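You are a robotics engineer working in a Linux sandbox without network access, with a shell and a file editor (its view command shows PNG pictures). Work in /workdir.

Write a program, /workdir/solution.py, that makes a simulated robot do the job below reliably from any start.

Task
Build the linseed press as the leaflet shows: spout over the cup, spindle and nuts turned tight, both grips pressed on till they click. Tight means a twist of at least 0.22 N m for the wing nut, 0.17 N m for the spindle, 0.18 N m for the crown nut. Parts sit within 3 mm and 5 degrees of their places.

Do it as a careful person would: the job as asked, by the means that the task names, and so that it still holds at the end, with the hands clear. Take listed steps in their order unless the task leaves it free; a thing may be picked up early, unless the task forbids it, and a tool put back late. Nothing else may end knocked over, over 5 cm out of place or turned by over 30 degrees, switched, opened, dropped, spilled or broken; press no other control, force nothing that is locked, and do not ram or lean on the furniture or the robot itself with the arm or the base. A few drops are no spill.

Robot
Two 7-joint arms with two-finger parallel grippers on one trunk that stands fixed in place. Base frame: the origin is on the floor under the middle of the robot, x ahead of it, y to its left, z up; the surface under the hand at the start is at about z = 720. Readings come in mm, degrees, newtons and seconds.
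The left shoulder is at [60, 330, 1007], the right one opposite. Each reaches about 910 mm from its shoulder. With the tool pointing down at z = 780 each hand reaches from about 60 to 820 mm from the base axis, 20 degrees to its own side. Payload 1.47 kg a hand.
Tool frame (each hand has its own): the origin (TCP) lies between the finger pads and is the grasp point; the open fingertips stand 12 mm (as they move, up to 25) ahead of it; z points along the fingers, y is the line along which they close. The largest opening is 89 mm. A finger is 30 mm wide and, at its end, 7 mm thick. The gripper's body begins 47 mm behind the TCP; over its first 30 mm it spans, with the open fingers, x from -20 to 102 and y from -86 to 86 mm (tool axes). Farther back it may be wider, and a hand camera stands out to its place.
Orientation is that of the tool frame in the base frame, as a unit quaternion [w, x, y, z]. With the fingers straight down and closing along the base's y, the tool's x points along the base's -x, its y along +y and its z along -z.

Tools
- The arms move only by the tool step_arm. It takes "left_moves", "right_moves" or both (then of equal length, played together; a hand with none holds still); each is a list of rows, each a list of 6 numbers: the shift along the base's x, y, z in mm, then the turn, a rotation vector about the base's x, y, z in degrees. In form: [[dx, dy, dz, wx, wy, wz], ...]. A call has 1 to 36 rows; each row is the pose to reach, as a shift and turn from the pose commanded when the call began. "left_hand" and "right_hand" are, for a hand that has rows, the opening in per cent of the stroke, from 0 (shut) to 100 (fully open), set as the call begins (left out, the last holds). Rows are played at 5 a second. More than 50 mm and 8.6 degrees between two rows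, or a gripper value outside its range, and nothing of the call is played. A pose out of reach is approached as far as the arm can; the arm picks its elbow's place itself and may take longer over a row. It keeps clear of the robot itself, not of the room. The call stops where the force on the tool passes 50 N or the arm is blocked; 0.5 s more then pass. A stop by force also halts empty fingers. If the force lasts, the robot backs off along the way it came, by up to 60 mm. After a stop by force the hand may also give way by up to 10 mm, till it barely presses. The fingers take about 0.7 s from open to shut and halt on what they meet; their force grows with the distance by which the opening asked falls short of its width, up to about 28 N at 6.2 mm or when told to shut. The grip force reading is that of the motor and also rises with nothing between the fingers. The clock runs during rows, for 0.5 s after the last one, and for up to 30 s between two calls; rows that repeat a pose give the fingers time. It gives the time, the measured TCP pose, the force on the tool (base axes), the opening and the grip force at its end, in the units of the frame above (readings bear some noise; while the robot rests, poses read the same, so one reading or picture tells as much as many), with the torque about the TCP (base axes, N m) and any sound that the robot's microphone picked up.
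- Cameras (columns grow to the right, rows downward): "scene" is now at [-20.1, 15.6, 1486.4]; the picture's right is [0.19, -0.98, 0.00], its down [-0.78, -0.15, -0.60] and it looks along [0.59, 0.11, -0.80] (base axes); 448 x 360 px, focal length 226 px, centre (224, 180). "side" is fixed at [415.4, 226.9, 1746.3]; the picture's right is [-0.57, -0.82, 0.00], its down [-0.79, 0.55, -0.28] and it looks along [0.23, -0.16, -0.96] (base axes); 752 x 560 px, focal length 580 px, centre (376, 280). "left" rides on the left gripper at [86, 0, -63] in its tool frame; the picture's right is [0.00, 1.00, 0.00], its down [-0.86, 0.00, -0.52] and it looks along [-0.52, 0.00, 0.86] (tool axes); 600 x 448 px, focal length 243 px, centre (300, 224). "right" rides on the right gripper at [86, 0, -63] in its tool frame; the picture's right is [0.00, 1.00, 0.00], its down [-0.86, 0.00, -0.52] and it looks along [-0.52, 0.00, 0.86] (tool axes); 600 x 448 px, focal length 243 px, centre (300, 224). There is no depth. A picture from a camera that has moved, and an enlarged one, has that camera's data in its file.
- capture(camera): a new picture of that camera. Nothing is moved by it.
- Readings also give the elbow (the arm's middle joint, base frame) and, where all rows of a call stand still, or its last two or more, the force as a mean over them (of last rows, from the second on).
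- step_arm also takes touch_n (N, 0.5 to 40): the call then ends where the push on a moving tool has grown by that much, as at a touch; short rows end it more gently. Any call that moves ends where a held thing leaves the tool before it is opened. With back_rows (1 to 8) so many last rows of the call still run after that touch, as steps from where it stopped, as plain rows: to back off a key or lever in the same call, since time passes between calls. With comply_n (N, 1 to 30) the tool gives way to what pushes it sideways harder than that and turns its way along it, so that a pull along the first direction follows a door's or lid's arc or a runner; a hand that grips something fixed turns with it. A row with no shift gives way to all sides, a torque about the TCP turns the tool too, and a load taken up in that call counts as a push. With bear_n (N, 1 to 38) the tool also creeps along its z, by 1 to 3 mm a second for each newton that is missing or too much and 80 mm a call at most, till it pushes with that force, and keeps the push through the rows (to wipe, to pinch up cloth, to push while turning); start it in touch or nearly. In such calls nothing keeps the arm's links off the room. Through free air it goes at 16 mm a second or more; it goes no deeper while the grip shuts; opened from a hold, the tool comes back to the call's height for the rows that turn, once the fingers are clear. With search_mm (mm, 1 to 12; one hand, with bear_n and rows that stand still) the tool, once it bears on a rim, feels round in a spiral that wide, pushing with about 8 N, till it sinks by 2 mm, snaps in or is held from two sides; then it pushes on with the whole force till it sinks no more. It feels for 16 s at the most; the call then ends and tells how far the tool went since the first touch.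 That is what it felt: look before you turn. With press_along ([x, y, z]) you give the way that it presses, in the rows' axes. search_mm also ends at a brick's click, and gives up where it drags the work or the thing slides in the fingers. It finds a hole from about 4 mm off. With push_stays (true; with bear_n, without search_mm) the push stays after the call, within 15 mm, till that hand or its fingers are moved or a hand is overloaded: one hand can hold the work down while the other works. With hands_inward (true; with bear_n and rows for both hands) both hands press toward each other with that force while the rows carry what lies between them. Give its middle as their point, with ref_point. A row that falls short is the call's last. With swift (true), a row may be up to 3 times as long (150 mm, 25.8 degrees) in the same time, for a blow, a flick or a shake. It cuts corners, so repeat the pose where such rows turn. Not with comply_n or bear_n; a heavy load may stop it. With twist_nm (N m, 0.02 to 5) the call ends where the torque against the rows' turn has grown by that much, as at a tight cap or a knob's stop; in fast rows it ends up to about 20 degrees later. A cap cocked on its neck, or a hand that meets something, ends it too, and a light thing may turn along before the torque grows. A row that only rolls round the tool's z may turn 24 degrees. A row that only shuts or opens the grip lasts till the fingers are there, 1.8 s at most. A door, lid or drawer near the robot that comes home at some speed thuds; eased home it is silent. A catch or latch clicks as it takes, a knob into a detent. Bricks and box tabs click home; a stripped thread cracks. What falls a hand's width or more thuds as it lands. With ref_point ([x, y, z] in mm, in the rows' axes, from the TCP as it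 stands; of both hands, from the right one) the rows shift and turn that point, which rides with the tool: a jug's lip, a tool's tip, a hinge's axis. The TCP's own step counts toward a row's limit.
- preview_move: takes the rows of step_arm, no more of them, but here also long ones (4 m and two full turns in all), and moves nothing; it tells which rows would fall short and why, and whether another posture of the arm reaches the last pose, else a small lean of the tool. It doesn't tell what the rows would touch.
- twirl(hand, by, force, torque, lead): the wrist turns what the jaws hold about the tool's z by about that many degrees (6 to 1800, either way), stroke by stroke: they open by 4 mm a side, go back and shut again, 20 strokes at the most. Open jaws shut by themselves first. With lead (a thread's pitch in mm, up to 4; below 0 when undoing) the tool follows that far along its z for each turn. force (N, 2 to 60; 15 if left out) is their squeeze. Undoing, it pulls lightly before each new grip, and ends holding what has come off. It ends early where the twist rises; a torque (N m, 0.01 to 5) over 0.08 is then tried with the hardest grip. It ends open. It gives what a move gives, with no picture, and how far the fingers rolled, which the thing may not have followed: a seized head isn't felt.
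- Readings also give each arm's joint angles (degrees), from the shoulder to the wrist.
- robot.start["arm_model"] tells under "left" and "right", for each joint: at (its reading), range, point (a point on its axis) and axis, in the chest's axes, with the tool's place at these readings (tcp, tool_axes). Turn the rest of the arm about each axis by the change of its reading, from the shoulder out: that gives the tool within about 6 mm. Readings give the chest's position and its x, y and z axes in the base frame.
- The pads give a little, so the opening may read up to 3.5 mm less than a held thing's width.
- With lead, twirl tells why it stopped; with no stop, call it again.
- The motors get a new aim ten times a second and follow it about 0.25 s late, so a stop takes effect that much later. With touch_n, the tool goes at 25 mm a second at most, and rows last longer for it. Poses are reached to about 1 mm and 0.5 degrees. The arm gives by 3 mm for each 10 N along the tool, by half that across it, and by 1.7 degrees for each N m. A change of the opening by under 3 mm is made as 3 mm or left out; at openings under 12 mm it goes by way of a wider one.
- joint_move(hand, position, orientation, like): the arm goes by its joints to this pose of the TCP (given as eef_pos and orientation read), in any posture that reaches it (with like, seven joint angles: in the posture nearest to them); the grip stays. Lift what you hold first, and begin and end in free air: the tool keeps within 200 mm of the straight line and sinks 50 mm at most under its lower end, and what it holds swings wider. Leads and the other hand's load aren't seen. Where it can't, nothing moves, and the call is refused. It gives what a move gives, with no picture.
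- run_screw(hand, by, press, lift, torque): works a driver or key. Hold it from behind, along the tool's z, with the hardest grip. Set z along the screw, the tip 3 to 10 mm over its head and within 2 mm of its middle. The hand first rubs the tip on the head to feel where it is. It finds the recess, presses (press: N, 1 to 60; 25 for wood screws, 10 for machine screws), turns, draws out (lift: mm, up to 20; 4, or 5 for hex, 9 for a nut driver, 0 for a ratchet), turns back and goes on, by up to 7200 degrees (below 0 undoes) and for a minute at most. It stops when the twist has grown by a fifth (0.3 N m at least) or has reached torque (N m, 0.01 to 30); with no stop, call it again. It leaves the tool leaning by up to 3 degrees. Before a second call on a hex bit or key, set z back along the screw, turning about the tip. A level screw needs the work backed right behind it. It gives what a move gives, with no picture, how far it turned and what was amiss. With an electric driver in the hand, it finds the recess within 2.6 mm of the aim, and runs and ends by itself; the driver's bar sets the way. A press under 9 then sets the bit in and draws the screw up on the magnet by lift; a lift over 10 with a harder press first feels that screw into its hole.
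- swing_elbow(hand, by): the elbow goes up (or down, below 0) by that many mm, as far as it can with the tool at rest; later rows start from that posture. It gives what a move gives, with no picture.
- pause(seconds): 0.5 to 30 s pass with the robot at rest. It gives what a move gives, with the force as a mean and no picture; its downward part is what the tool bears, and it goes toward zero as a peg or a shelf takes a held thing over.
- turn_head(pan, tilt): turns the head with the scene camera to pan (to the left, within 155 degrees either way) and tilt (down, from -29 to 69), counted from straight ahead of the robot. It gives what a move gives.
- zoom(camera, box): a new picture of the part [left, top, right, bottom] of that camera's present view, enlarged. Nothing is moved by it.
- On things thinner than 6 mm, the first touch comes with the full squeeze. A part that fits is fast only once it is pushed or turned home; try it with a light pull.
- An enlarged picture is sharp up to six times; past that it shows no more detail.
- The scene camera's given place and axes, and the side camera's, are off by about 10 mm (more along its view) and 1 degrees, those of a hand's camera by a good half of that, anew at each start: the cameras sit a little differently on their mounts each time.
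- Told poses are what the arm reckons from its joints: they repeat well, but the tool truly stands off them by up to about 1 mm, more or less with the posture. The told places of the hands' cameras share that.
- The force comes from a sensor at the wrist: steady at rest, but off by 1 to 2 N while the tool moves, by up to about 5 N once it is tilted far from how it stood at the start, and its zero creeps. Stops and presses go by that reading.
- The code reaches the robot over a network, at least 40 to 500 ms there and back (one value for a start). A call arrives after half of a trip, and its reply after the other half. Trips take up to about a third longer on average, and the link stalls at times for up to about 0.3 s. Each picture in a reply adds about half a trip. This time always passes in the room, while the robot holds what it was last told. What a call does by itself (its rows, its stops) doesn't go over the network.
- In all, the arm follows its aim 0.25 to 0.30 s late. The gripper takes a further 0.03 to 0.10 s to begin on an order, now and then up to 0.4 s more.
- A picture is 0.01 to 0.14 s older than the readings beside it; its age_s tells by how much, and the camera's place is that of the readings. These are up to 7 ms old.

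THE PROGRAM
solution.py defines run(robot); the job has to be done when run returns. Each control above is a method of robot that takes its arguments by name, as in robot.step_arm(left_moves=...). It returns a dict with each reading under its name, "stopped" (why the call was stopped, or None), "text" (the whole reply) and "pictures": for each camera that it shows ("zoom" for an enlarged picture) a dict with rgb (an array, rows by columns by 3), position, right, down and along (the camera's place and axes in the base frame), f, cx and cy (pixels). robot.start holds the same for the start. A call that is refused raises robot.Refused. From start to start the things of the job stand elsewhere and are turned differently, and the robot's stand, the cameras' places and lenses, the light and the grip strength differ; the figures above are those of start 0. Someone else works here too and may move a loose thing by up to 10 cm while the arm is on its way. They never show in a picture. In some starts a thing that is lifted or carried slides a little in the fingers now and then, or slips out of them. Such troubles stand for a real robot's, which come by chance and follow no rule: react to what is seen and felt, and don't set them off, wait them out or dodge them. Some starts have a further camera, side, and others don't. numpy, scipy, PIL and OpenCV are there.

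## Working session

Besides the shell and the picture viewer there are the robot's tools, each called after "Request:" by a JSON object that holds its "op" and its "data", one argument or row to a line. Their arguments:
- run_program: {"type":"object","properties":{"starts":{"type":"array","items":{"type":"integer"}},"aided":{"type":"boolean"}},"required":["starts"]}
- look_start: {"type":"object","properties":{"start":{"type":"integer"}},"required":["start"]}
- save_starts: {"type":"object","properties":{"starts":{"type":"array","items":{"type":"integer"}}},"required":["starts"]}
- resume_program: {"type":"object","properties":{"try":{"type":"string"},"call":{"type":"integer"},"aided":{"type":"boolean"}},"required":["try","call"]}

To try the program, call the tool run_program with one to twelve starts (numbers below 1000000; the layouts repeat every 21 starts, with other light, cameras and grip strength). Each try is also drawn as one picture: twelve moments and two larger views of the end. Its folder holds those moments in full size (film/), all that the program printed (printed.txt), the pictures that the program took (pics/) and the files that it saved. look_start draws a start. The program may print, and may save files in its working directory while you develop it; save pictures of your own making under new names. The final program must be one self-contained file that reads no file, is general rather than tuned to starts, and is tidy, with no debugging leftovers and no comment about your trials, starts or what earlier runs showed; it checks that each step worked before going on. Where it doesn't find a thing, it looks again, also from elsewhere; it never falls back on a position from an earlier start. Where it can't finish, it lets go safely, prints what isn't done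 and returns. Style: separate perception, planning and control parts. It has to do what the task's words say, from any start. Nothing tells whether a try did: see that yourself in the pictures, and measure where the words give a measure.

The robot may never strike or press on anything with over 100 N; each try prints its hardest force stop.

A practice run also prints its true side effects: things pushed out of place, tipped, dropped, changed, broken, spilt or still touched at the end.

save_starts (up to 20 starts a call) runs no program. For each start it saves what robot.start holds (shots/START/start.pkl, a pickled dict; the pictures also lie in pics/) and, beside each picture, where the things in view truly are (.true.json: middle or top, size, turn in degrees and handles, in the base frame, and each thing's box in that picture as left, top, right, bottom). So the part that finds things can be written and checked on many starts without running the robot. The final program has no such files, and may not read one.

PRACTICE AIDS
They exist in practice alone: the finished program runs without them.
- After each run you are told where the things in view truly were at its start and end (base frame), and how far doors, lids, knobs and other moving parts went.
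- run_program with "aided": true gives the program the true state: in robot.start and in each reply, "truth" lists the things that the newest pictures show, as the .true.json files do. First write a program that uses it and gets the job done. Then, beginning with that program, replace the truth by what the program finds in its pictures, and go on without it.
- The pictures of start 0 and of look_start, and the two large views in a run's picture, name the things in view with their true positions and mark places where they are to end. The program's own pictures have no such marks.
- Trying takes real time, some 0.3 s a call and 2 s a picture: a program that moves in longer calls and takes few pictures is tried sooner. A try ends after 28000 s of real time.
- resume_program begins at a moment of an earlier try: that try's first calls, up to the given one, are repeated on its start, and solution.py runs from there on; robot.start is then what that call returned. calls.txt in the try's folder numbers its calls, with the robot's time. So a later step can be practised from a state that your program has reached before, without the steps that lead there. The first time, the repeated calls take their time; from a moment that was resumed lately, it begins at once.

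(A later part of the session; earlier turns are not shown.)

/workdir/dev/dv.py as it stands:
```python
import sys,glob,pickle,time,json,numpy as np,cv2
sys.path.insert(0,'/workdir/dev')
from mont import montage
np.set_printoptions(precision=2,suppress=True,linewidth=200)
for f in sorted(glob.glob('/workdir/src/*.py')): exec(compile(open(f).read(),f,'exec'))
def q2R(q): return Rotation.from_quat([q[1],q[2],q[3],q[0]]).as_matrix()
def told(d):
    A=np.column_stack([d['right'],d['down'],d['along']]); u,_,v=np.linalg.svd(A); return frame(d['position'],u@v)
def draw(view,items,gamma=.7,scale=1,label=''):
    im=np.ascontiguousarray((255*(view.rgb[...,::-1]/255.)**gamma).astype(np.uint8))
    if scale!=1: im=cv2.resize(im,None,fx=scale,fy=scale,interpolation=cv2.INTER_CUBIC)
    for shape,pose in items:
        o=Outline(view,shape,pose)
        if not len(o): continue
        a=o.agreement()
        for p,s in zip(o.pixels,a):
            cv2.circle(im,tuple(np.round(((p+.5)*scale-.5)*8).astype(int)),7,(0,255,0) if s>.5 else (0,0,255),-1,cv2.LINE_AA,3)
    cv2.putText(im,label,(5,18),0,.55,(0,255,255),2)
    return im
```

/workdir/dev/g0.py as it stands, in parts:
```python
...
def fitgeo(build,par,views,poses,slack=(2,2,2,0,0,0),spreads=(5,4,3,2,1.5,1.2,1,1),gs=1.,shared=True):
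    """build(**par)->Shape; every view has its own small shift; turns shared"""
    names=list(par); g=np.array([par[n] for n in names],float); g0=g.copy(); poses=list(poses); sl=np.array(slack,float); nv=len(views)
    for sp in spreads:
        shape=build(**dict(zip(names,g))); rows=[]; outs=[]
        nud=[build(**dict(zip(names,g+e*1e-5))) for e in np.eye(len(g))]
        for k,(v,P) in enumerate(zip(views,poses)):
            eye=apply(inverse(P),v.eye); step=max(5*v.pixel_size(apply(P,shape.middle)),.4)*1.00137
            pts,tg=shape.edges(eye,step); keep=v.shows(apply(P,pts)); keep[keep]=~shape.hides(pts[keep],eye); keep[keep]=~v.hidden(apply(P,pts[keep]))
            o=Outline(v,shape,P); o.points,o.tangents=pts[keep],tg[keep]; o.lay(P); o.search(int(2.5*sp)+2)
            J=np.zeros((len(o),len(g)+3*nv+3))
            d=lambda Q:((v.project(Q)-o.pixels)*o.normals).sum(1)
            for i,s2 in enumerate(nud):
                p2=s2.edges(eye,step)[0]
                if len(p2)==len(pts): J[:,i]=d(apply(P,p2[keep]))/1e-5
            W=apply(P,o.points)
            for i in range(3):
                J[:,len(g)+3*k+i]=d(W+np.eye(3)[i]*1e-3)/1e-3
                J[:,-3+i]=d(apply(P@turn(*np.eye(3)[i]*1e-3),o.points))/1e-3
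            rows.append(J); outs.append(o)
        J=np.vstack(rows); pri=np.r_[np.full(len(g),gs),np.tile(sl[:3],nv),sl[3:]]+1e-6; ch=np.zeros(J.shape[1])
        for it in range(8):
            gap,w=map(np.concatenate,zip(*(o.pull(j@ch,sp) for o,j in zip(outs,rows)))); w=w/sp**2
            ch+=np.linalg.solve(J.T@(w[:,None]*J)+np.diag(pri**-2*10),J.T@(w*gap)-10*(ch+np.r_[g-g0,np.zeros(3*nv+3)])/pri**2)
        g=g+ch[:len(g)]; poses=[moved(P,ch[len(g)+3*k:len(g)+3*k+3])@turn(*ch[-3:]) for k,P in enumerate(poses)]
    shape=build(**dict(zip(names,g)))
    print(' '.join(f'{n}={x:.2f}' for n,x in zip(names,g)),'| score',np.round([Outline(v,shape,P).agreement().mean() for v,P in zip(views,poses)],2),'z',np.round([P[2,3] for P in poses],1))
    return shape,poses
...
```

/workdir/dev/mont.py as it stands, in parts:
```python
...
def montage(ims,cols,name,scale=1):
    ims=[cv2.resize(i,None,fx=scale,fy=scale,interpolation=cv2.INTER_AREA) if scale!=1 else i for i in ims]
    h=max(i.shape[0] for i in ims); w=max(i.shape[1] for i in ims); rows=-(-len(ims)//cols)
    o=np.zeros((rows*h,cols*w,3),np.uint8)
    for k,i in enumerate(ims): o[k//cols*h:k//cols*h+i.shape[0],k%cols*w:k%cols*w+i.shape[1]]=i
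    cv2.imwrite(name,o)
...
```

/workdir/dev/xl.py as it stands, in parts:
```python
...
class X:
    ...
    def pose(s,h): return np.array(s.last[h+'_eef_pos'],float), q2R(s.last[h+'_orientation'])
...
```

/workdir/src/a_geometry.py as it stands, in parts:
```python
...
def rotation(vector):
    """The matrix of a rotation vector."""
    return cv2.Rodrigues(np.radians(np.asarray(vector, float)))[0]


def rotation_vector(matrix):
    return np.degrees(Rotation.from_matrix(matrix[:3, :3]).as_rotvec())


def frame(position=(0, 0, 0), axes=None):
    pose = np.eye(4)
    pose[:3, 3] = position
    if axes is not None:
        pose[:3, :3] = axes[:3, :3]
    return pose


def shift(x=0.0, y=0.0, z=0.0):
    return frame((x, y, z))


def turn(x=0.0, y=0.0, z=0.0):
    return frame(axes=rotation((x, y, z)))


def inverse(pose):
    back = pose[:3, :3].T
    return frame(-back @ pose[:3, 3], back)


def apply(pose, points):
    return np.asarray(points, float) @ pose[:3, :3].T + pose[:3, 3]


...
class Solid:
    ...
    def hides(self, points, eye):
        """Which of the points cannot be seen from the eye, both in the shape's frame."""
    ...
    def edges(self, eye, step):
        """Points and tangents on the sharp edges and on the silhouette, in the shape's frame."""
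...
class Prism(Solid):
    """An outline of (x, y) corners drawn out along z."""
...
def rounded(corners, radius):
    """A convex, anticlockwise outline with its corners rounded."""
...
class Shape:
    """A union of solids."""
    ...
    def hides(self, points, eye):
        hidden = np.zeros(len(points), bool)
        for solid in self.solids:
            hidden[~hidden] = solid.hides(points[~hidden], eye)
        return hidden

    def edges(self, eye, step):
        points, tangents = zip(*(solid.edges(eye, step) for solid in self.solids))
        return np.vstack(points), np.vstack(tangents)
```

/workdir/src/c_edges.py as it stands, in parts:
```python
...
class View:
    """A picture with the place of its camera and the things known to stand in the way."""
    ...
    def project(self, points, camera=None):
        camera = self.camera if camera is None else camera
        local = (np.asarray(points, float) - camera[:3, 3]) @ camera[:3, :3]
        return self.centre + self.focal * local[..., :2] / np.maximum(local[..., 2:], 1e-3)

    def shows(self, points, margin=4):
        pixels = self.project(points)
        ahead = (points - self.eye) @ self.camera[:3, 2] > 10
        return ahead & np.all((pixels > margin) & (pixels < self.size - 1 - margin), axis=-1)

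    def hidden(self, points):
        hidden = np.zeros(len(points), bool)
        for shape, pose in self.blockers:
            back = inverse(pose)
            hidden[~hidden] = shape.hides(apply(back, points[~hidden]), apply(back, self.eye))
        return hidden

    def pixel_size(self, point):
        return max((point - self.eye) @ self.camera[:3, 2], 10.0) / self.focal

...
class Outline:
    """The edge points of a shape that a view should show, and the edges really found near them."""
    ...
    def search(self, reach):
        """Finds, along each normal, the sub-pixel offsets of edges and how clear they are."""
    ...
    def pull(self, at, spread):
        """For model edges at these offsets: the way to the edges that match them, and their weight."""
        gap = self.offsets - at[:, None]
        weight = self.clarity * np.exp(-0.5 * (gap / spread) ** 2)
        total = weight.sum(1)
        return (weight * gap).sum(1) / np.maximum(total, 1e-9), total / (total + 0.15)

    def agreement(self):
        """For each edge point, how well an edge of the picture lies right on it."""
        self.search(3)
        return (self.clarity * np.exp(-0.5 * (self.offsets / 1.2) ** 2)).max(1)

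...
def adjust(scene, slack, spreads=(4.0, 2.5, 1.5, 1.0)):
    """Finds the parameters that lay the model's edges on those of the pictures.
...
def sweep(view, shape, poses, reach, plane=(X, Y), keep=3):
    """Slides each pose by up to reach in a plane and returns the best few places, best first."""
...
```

```bash
cd /workdir; cat >> dev/g0.py <<'EOF'
def fitgen(build,par,views,poses,groups,slack,spreads=(4,3,2,1.5,1.2,1,1),gs=1.):
    """build(k,**par)->Shape; views of one group share a 6-dof change in the shape's frame"""
    names=list(par); g=np.array([par[n] for n in names],float); g0=g.copy(); poses=list(poses); ng=max(groups)+1; n=len(g)
    for sp in spreads:
        rows=[]; outs=[]
        for k,(v,P) in enumerate(zip(views,poses)):
            shape=build(k,**dict(zip(names,g)))
            eye=apply(inverse(P),v.eye); step=max(5*v.pixel_size(apply(P,shape.middle)),.4)*1.00137
            pts,tg=shape.edges(eye,step); keep=v.shows(apply(P,pts)); keep[keep]=~shape.hides(pts[keep],eye); keep[keep]=~v.hidden(apply(P,pts[keep]))
            o=Outline(v,shape,P); o.points,o.tangents=pts[keep],tg[keep]; o.lay(P); o.search(int(2.5*sp)+2)
            J=np.zeros((len(o),n+6*ng)); d=lambda Q:((v.project(Q)-o.pixels)*o.normals).sum(1)
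            for i,e in enumerate(np.eye(n)):
                p2=build(k,**dict(zip(names,g+e*1e-5))).edges(eye,step)[0]
                if len(p2)==len(pts): J[:,i]=d(apply(P,p2[keep]))/1e-5
            for i in range(3):
                J[:,n+6*groups[k]+i]=d(apply(P@shift(*np.eye(3)[i]*1e-3),o.points))/1e-3
                J[:,n+6*groups[k]+3+i]=d(apply(P@turn(*np.eye(3)[i]*1e-3),o.points))/1e-3
            rows.append(J); outs.append(o)
        J=np.vstack(rows); pri=np.r_[np.full(n,gs),np.tile(slack,ng)]+1e-6; ch=np.zeros(J.shape[1])
        for it in range(6):
            gap,w=map(np.concatenate,zip(*(o.pull(j@ch,sp) for o,j in zip(outs,rows)))); w=w/sp**2
            ch+=np.linalg.solve(J.T@(w[:,None]*J)+np.diag(pri**-2*3),J.T@(w*gap)-3*(ch+np.r_[g-g0,np.zeros(6*ng)])/pri**2)
        g=g+ch[:n]; c=ch[n:].reshape(-1,6); poses=[P@frame(c[groups[k],:3],rotation(c[groups[k],3:])) for k,P in enumerate(poses)]
    par=dict(zip(names,g))
    print(' '.join(f'{n}={x:.2f}' for n,x in zip(names,g)),'| score',np.round(np.mean([Outline(v,build(k,**par),P).agreement().mean() for k,(v,P) in enumerate(zip(views,poses))]),3))
    return par,poses
MOUNT=frame((86,0,-63),np.array([[0,1,0],[-.85618,0,-.51668],[-.51668,0,.85618]]).T)
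EOF
cat > /tmp/f1.py <<'EOF'
exec(open('/workdir/dev/g0.py').read())
def tip(w): return np.sqrt(55**2-(w/2-9)**2)-30.04
def fingers(w,gap=0,pt=2,px=15,pz0=1,pz1=38,pr=3,t=6,X0=16,z1=39,r=4,bx=8,bt=12,bz=8,dz=0):
    out=[]
    for s in (0,180):
        F=turn(z=s)@shift(0,w/2+gap,tip(w)+dz*(w/88))@turn(x=90)  # local x=x, y=z, z=-y
        out.append(Prism(rounded([(-px,-pz1),(px,-pz1),(px,-pz0),(-px,-pz0)],pr),-pt,0,F))
        R=rounded([(-X0,-z1),(X0,-z1),(X0,0),(-X0,0)],r)
        out.append(Prism([(-X0,-z1),(X0,-z1)]+R[10:],-t,-pt,F))
        R=rounded([(-bx,-z1),(bx,-z1),(bx,-bz),(-bx,-bz)],4)
        out.append(Prism([(-bx,-37),(bx,-37)]+R[10:],-bt,-t,F))
    return Shape(*out)
if __name__=='__main__':
  V=[];W=[];P=[];G=[];keys=[]
  for s in (0,1,2,3,4,5,6,7):
    L=pickle.load(open(f'/workdir/runs/011_start{s}/log.pkl','rb'))
    for h in ('left','right'):
        ds=[d for d in L if d['tag'].startswith('fing '+h)]; ws=[d['state'][h+'_gripper_width'] for d in ds]
        vs=[View(d,MOUNT) for d in ds]
        r=sweep(vs[-1],fingers(ws[-1]),[frame(MOUNT[:3,2]*k) for k in (-6,-3,0,3,6)],16,(MOUNT[:3,0],MOUNT[:3,1]))
        best=None
        for f in r:
            def scene(x):
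                p=f.pose@frame(x[:3],rotation(x[3:])); return [(v,v.camera,sh,p) for v,sh in zip(vs,shs)]
            shs=[fingers(w) for w in ws]
            x,sc,n=adjust(scene,[4,4,4,1,1,1],(8,5,3,2,1.5))
            if best is None or sc>best[0]: best=(sc,f.pose@frame(x[:3],rotation(x[3:])))
        print(s,h,ws,best[0],best[1][:3,3],rotation_vector(best[1]))
        V+=vs;W+=ws;P+=[best[1]]*5;G+=[len(keys)]*5;keys.append((s,h))
  par,P=fitgen(lambda k,**p:fingers(W[k],**p),dict(gap=0,pt=2,px=15,pz0=1,pz1=38,pr=3,t=6,X0=16,z1=39,r=4,bx=8,bt=12,bz=8,dz=0),V,P,G,[3,3,3,1,1,1],(4,3,2,1.5,1,1))
  for k,p in zip(keys,P[::5]): c=inverse(p)@MOUNT; print(k,c[:3,3]-MOUNT[:3,3],rotation_vector(inverse(p)))
  pickle.dump((par,dict(zip(keys,P[::5]))),open('/tmp/fing.pkl','wb'))
  montage([draw(V[k],[(fingers(W[k],**par),P[k])],.45) for k in (0,2,4,15,17,19)],3,'/tmp/a.png')
EOF
time python3 /tmp/f1.py
```

```text
0 left [88.8, 88.8, 48.8, 48.8, 10.7] 0.5598738096338112 [ 0.34  0.18 -3.58] [-0.19  0.47  0.04]
0 right [88.8, 88.8, 48.8, 48.8, 10.7] 0.35989111771767474 [-1.85  2.47 -4.21] [-0.12 -0.67 -0.35]
1 left [88.7, 88.7, 48.8, 48.8, 10.9] 0.5761713991665828 [ 3.95 -1.03  4.34] [-0.03  0.19  0.2 ]
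1 right [88.7, 88.7, 48.8, 48.8, 10.9] 0.35387061690539906 [-2.52  3.27 -1.02] [ 0.2   1.44 -0.09]
2 left [88.9, 88.9, 48.9, 48.9, 10.9] 0.5780066935002454 [ 1.87  0.68 -4.36] [-0.16 -0.04 -0.1 ]
2 right [88.9, 88.9, 48.9, 48.9, 10.9] 0.5758194506811174 [-1.42  2.67 -4.85] [-0.61  1.   -0.75]
3 left [88.9, 88.9, 49.0, 49.0, 10.8] 0.27623234297897975 [-9.57 -3.39 -0.42] [ 0.22 -0.01  0.24]
3 right [88.9, 88.9, 49.0, 49.0, 10.8] 0.5374358363445749 [-2.8   0.02  2.6 ] [-0.67 -0.03  0.4 ]
4 left [88.8, 88.8, 48.8, 48.8, 10.8] 0.26360625403572713 [-1.15 -1.82 -0.17] [1.11 3.05 2.73]
4 right [88.8, 88.8, 48.8, 48.8, 10.8] 0.5569799903915903 [-0.    5.14  2.8 ] [ 0.22  0.38 -0.22]
5 left [88.8, 88.8, 48.8, 48.8, 10.8] 0.5752657703615884 [ 2.94 -1.41  2.15] [ 0.52  0.18 -0.08]
5 right [88.8, 88.8, 48.8, 48.8, 10.8] 0.551552419800556 [ 0.74  0.27 -7.44] [ 0.75  0.63 -0.29]
6 left [88.8, 88.8, 48.8, 48.8, 10.8] 0.5415771525341676 [-1.35 -0.67  5.49] [-0.31  0.31  0.05]
6 right [88.8, 88.8, 48.8, 48.8, 10.8] 0.31506823434197373 [-8.75 -4.38  0.88] [0.45 0.09 0.16]
7 left [88.7, 88.7, 48.8, 48.8, 10.8] 0.4321223122510458 [ 2.23 -5.17  3.58] [ 0.3  2.6 -0.1]
7 right [88.7, 88.7, 48.8, 48.8, 10.8] 0.2640212790230385 [ 1.53 -4.65 -4.01] [ 0.15 -1.09  0.99]
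gap=0.06 pt=2.04 px=14.66 pz0=1.67 pz1=39.04 pr=2.84 t=7.03 X0=15.81 z1=39.13 r=4.30 bx=7.94 bt=13.88 bz=9.63 dz=-0.05 | score 0.611
(0, 'left') [-0.02  0.    2.89] [ 0.21 -0.34 -0.02]
(0, 'right') [ 1.72 -2.35  3.47] [-0.29  0.36  0.32]
(1, 'left') [-4.    0.77 -5.65] [ 0.01  0.07 -0.19]
(1, 'right') [ 3.13 -3.54  1.09] [-0.3  -0.31  0.05]
(2, 'left') [-2.19 -0.37  2.71] [0.15 0.3  0.11]
(2, 'right') [ 2.02 -0.96  4.49] [ 0.61 -0.52  0.72]
(3, 'left') [11.41  3.7   1.37] [ 0.1  -1.24  0.15]
(3, 'right') [ 2.37  0.09 -4.59] [ 0.68  0.52 -0.44]
(4, 'left') [ 3.2  -4.59  3.62] [-1.46 -2.47 -3.19]
(4, 'right') [ 0.14 -5.18 -3.93] [-0.24 -0.01  0.17]
(5, 'left') [-2.99  0.93 -3.43] [-0.55  0.05  0.1 ]
(5, 'right') [-0.46 -0.59  6.74] [-0.7  -0.24  0.25]
(6, 'left') [ 1.38  1.01 -6.91] [ 0.3   0.15 -0.01]
(6, 'right') [ 9.62  3.41 -3.03] [-0.64  0.33 -0.15]
(7, 'left') [-2.    4.93 -4.24] [-0.27  0.21  0.04]
(7, 'right') [-0.6   3.31  2.86] [-0.04  0.11 -0.85]
real	0m57.721s
user	0m58.999s
sys	0m0.820s
```

View /tmp/a.png

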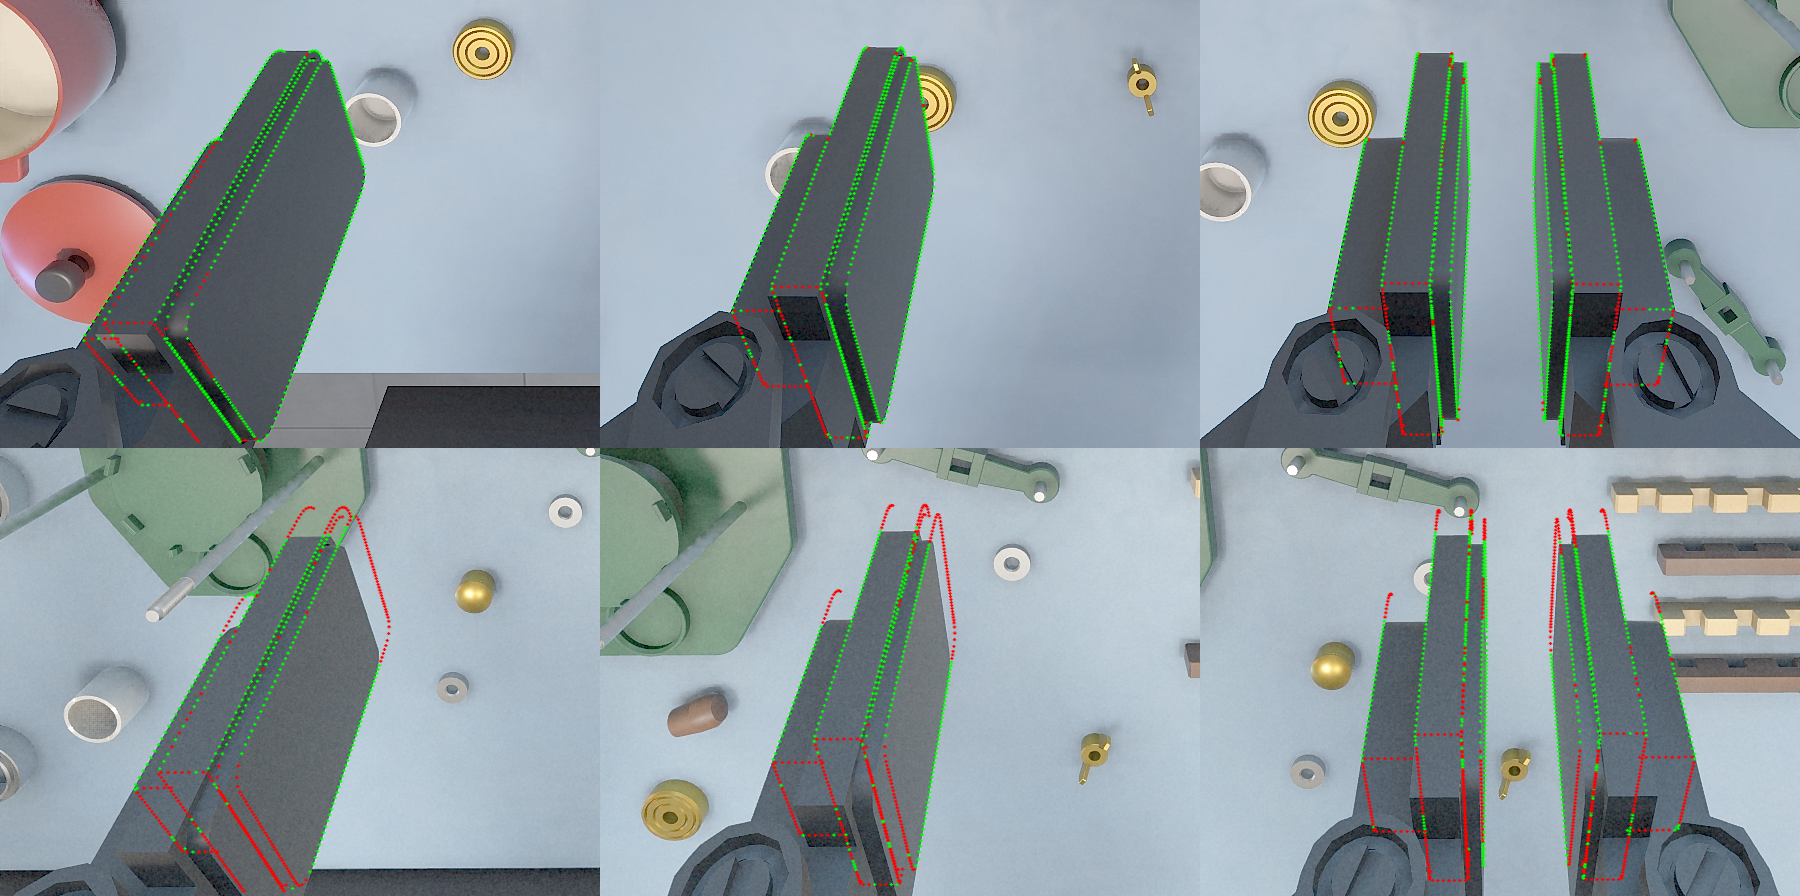

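```bash
cd /workdir; ls; ls src dev runs; cat src/a_geometry.py
```

```text
dev
pics
runs
shots
solution.py
src
start0
dev:
dv.py
g0.py
mont.py
xl.py

runs:
002_start1
003_start0
004_start0
005_start0
006_start0
007_start0
008_start0
009_start0
010_start0
011_start0
011_start1
011_start11
011_start12
011_start2
011_start3
011_start4
011_start5
011_start6
011_start7

src:
a_geometry.py
c_edges.py
import functools
import itertools
import re

import cv2
import numpy as np
from scipy.spatial.transform import Rotation

# =============================================================================
# Geometry: poses are 4x4 matrices, lengths are mm and angles are degrees
# =============================================================================

X, Y, Z = np.eye(3)


def norm(v):
    return float(np.linalg.norm(v))


def unit(v):
    v = np.asarray(v, float)
    return v / np.maximum(np.linalg.norm(v, axis=-1, keepdims=True), 1e-12)


def wrap(angle, period=360.0):
    return (angle + period / 2) % period - period / 2


def bearing(v):
    return float(np.degrees(np.arctan2(v[1], v[0])))


def heading(angle):
    return np.array([np.cos(np.radians(angle)), np.sin(np.radians(angle)), 0.0])


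def angle_between(a, b):
    return float(np.degrees(np.arccos(np.clip(unit(a) @ unit(b), -1, 1))))


def rotation(vector):
    """The matrix of a rotation vector."""
    return cv2.Rodrigues(np.radians(np.asarray(vector, float)))[0]


def rotation_vector(matrix):
    return np.degrees(Rotation.from_matrix(matrix[:3, :3]).as_rotvec())


def frame(position=(0, 0, 0), axes=None):
    pose = np.eye(4)
    pose[:3, 3] = position
    if axes is not None:
        pose[:3, :3] = axes[:3, :3]
    return pose


def shift(x=0.0, y=0.0, z=0.0):
    return frame((x, y, z))


def turn(x=0.0, y=0.0, z=0.0):
    return frame(axes=rotation((x, y, z)))


def inverse(pose):
    back = pose[:3, :3].T
    return frame(-back @ pose[:3, 3], back)


def apply(pose, points):
    return np.asarray(points, float) @ pose[:3, :3].T + pose[:3, 3]


def moved(pose, by):
    return frame(pose[:3, 3] + by, pose)


def turned_about(pose, pivot, vector):
    """The pose after a turn by a rotation vector about a point, both in the base frame."""
    matrix = rotation(vector)
    return frame(pivot + matrix @ (pose[:3, 3] - pivot), matrix @ pose[:3, :3])


def swing(source, target):
    """The shortest rotation vector that takes one direction to another."""
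    return unit(np.cross(source, target)) * angle_between(source, target)


def between(a, b, share):
    """The pose at a share of the straight way from a to b."""
    vector = rotation_vector(b[:3, :3] @ a[:3, :3].T)
    return frame(a[:3, 3] + share * (b[:3, 3] - a[:3, 3]), rotation(vector * share) @ a[:3, :3])


def distance(a, b):
    """How far two poses are apart, as a length and an angle."""
    return norm(a[:3, 3] - b[:3, 3]), norm(rotation_vector(a[:3, :3] @ b[:3, :3].T))


def lean(pose):
    return angle_between(pose[:3, 2], Z)


def yaw(pose):
    return bearing(pose[:3, 0])


class Solid:
    """A convex or hollow piece of a shape, described by a flat outline in its own frame."""

    SKIN = 0.25  # a ray is hidden only where it runs deeper than this through the solid

    def __init__(self, outline, low, high, place, drawn):
        self.outline = np.array(outline, float)
        self.low, self.high = np.array(low, float), np.array(high, float)
        self.place = np.eye(4) if place is None else place
        self.back = inverse(self.place)
        self.drawn = drawn
        self.cell = max(0.08, np.ptp(self.outline, axis=0).max() / 900)
        self.corner = self.outline.min(0) - 1

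    def raster(self):
        size = ((self.outline.max(0) + 1 - self.corner) / self.cell).astype(int)
        raster = np.zeros(size[::-1], np.uint8)
        cv2.fillPoly(raster, [np.round((self.outline - self.corner) / self.cell).astype(np.int32)], 1)
        return cv2.distanceTransform(raster, cv2.DIST_L2, 3) * self.cell > self.SKIN + self.cell

    def covers(self, a, b):
        rows, columns = self.raster.shape
        i = np.clip(((a - self.corner[0]) / self.cell + 0.5).astype(int), 0, columns - 1)
        j = np.clip(((b - self.corner[1]) / self.cell + 0.5).astype(int), 0, rows - 1)
        return self.raster[j, i]

    def hides(self, points, eye):
        """Which of the points cannot be seen from the eye, both in the shape's frame."""
        start = apply(self.back, points)
        ray = apply(self.back, eye) - start
        ray[np.abs(ray) < 1e-9] = 1e-9
        a, b = (self.low - start) / ray, (self.high - start) / ray
        enter = np.maximum(np.minimum(a, b).max(1), 0)
        leave = np.minimum(np.maximum(a, b).min(1), 1)
        hidden = leave > enter
        if hidden.any():
            steps = enter[hidden, None] + (leave - enter)[hidden, None] * np.linspace(0.01, 0.99, 28) ** 1.4
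            hidden[hidden] = self.inside(start[hidden, None] + steps[..., None] * ray[hidden, None]).any(1)
        return hidden

    @staticmethod
    def line(a, b, step):
        count = max(1, int(norm(b - a) / step))
        share = (np.arange(count)[:, None] + 0.5) / count
        return a + share * (b - a), np.tile(unit(b - a), (count, 1))

    def edges(self, eye, step):
        """Points and tangents on the sharp edges and on the silhouette, in the shape's frame."""
        pieces = self.local_edges(apply(self.back, eye), step) if self.drawn else []
        if not pieces:
            return np.zeros((0, 3)), np.zeros((0, 3))
        points, tangents = (np.vstack(column) for column in zip(*pieces))
        return apply(self.place, points), tangents @ self.place[:3, :3].T


class Lathe(Solid):
    """A profile of (radius, z) corners turned about z. A third entry marks a corner as smooth."""

    def __init__(self, profile, place=None, drawn=True):
        self.sharp = [corner[:2] for corner in profile if len(corner) == 2 and corner[0] > 0]
        outline = np.array([corner[:2] for corner in profile], float)
        self.sides = [(a, b) for a, b in zip(outline[:-1], outline[1:]) if b[1] > a[1] and a[0] + b[0] > 0]
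        radius = outline[:, 0].max()
        low, high = (-radius, -radius, outline[:, 1].min()), (radius, radius, outline[:, 1].max())
        outline = outline.copy()
        outline[outline[:, 0] == 0, 0] = -1
        super().__init__(outline, low, high, place, drawn)

    def inside(self, p):
        return self.covers(np.hypot(p[..., 0], p[..., 1]), p[..., 2])

    def local_edges(self, eye, step):
        pieces = []
        for radius, z in self.sharp:
            angles = np.linspace(0, 2 * np.pi, max(8, int(2 * np.pi * radius / step)), endpoint=False)
            c, s = np.cos(angles), np.sin(angles)
            pieces.append((np.column_stack([radius * c, radius * s, 0 * c + z]), np.column_stack([-s, c, 0 * c])))
        for (r0, z0), (r1, z1) in self.sides:
            cosine = (r0 + (r1 - r0) / (z1 - z0) * (eye[2] - z0)) / max(np.hypot(eye[0], eye[1]), 1e-6)
            if abs(cosine) < 1 and np.hypot(r1 - r0, z1 - z0) > step / 2:
                for sign in (1, -1):
                    radial = heading(bearing(eye) + sign * np.degrees(np.arccos(cosine)))
                    pieces.append(self.line(r0 * radial + z0 * Z, r1 * radial + z1 * Z, step))
        return pieces


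class Prism(Solid):
    """An outline of (x, y) corners drawn out along z."""

    def __init__(self, outline, bottom, top, place=None, drawn=True):
        outline = np.array(outline, float)
        super().__init__(outline, (*outline.min(0), bottom), (*outline.max(0), top), place, drawn)

    def inside(self, p):
        level = (p[..., 2] > self.low[2] + self.SKIN) & (p[..., 2] < self.high[2] - self.SKIN)
        return level & self.covers(p[..., 0], p[..., 1])

    def local_edges(self, eye, step):
        corners = np.column_stack([self.outline, np.zeros(len(self.outline))])
        bottom, top = self.low[2] * Z, self.high[2] * Z
        pieces = []
        for before, corner, after in zip(np.roll(corners, 1, 0), corners, np.roll(corners, -1, 0)):
            if norm(after - corner) > step / 2:
                pieces += [self.line(corner + level, after + level, step) for level in (bottom, top)]
            if angle_between(corner - before, after - corner) > 40:
                pieces.append(self.line(corner + bottom, corner + top, step))
        return pieces


def block(xs, ys, zs, place=None, drawn=True):
    return Prism([(xs[0], ys[0]), (xs[1], ys[0]), (xs[1], ys[1]), (xs[0], ys[1])], *zs, place, drawn)


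def rounded(corners, radius):
    """A convex, anticlockwise outline with its corners rounded."""
    corners = np.array(corners, float)
    outline = []
    for before, corner, after in zip(np.roll(corners, 1, 0), corners, np.roll(corners, -1, 0)):
        first = bearing(corner - before) - 90
        sweep = wrap(bearing(after - corner) - 90 - first)
        centre = corner - heading(first + sweep / 2)[:2] * radius / np.cos(np.radians(sweep / 2))
        outline += [centre + radius * heading(a)[:2] for a in np.linspace(first, first + sweep, 5)]
    return outline


class Shape:
    """A union of solids."""

    def __init__(self, *solids):
        self.solids = solids
        corners = np.vstack([apply(s.place, list(itertools.product(*zip(s.low, s.high)))) for s in solids])
        self.low, self.high = corners.min(0), corners.max(0)
        self.middle = (self.low + self.high) / 2
        self.corners = np.array(list(itertools.product(*zip(self.low, self.high))))

    def hides(self, points, eye):
        hidden = np.zeros(len(points), bool)
        for solid in self.solids:
            hidden[~hidden] = solid.hides(points[~hidden], eye)
        return hidden

    def edges(self, eye, step):
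        points, tangents = zip(*(solid.edges(eye, step) for solid in self.solids))
        return np.vstack(points), np.vstack(tangents)
```

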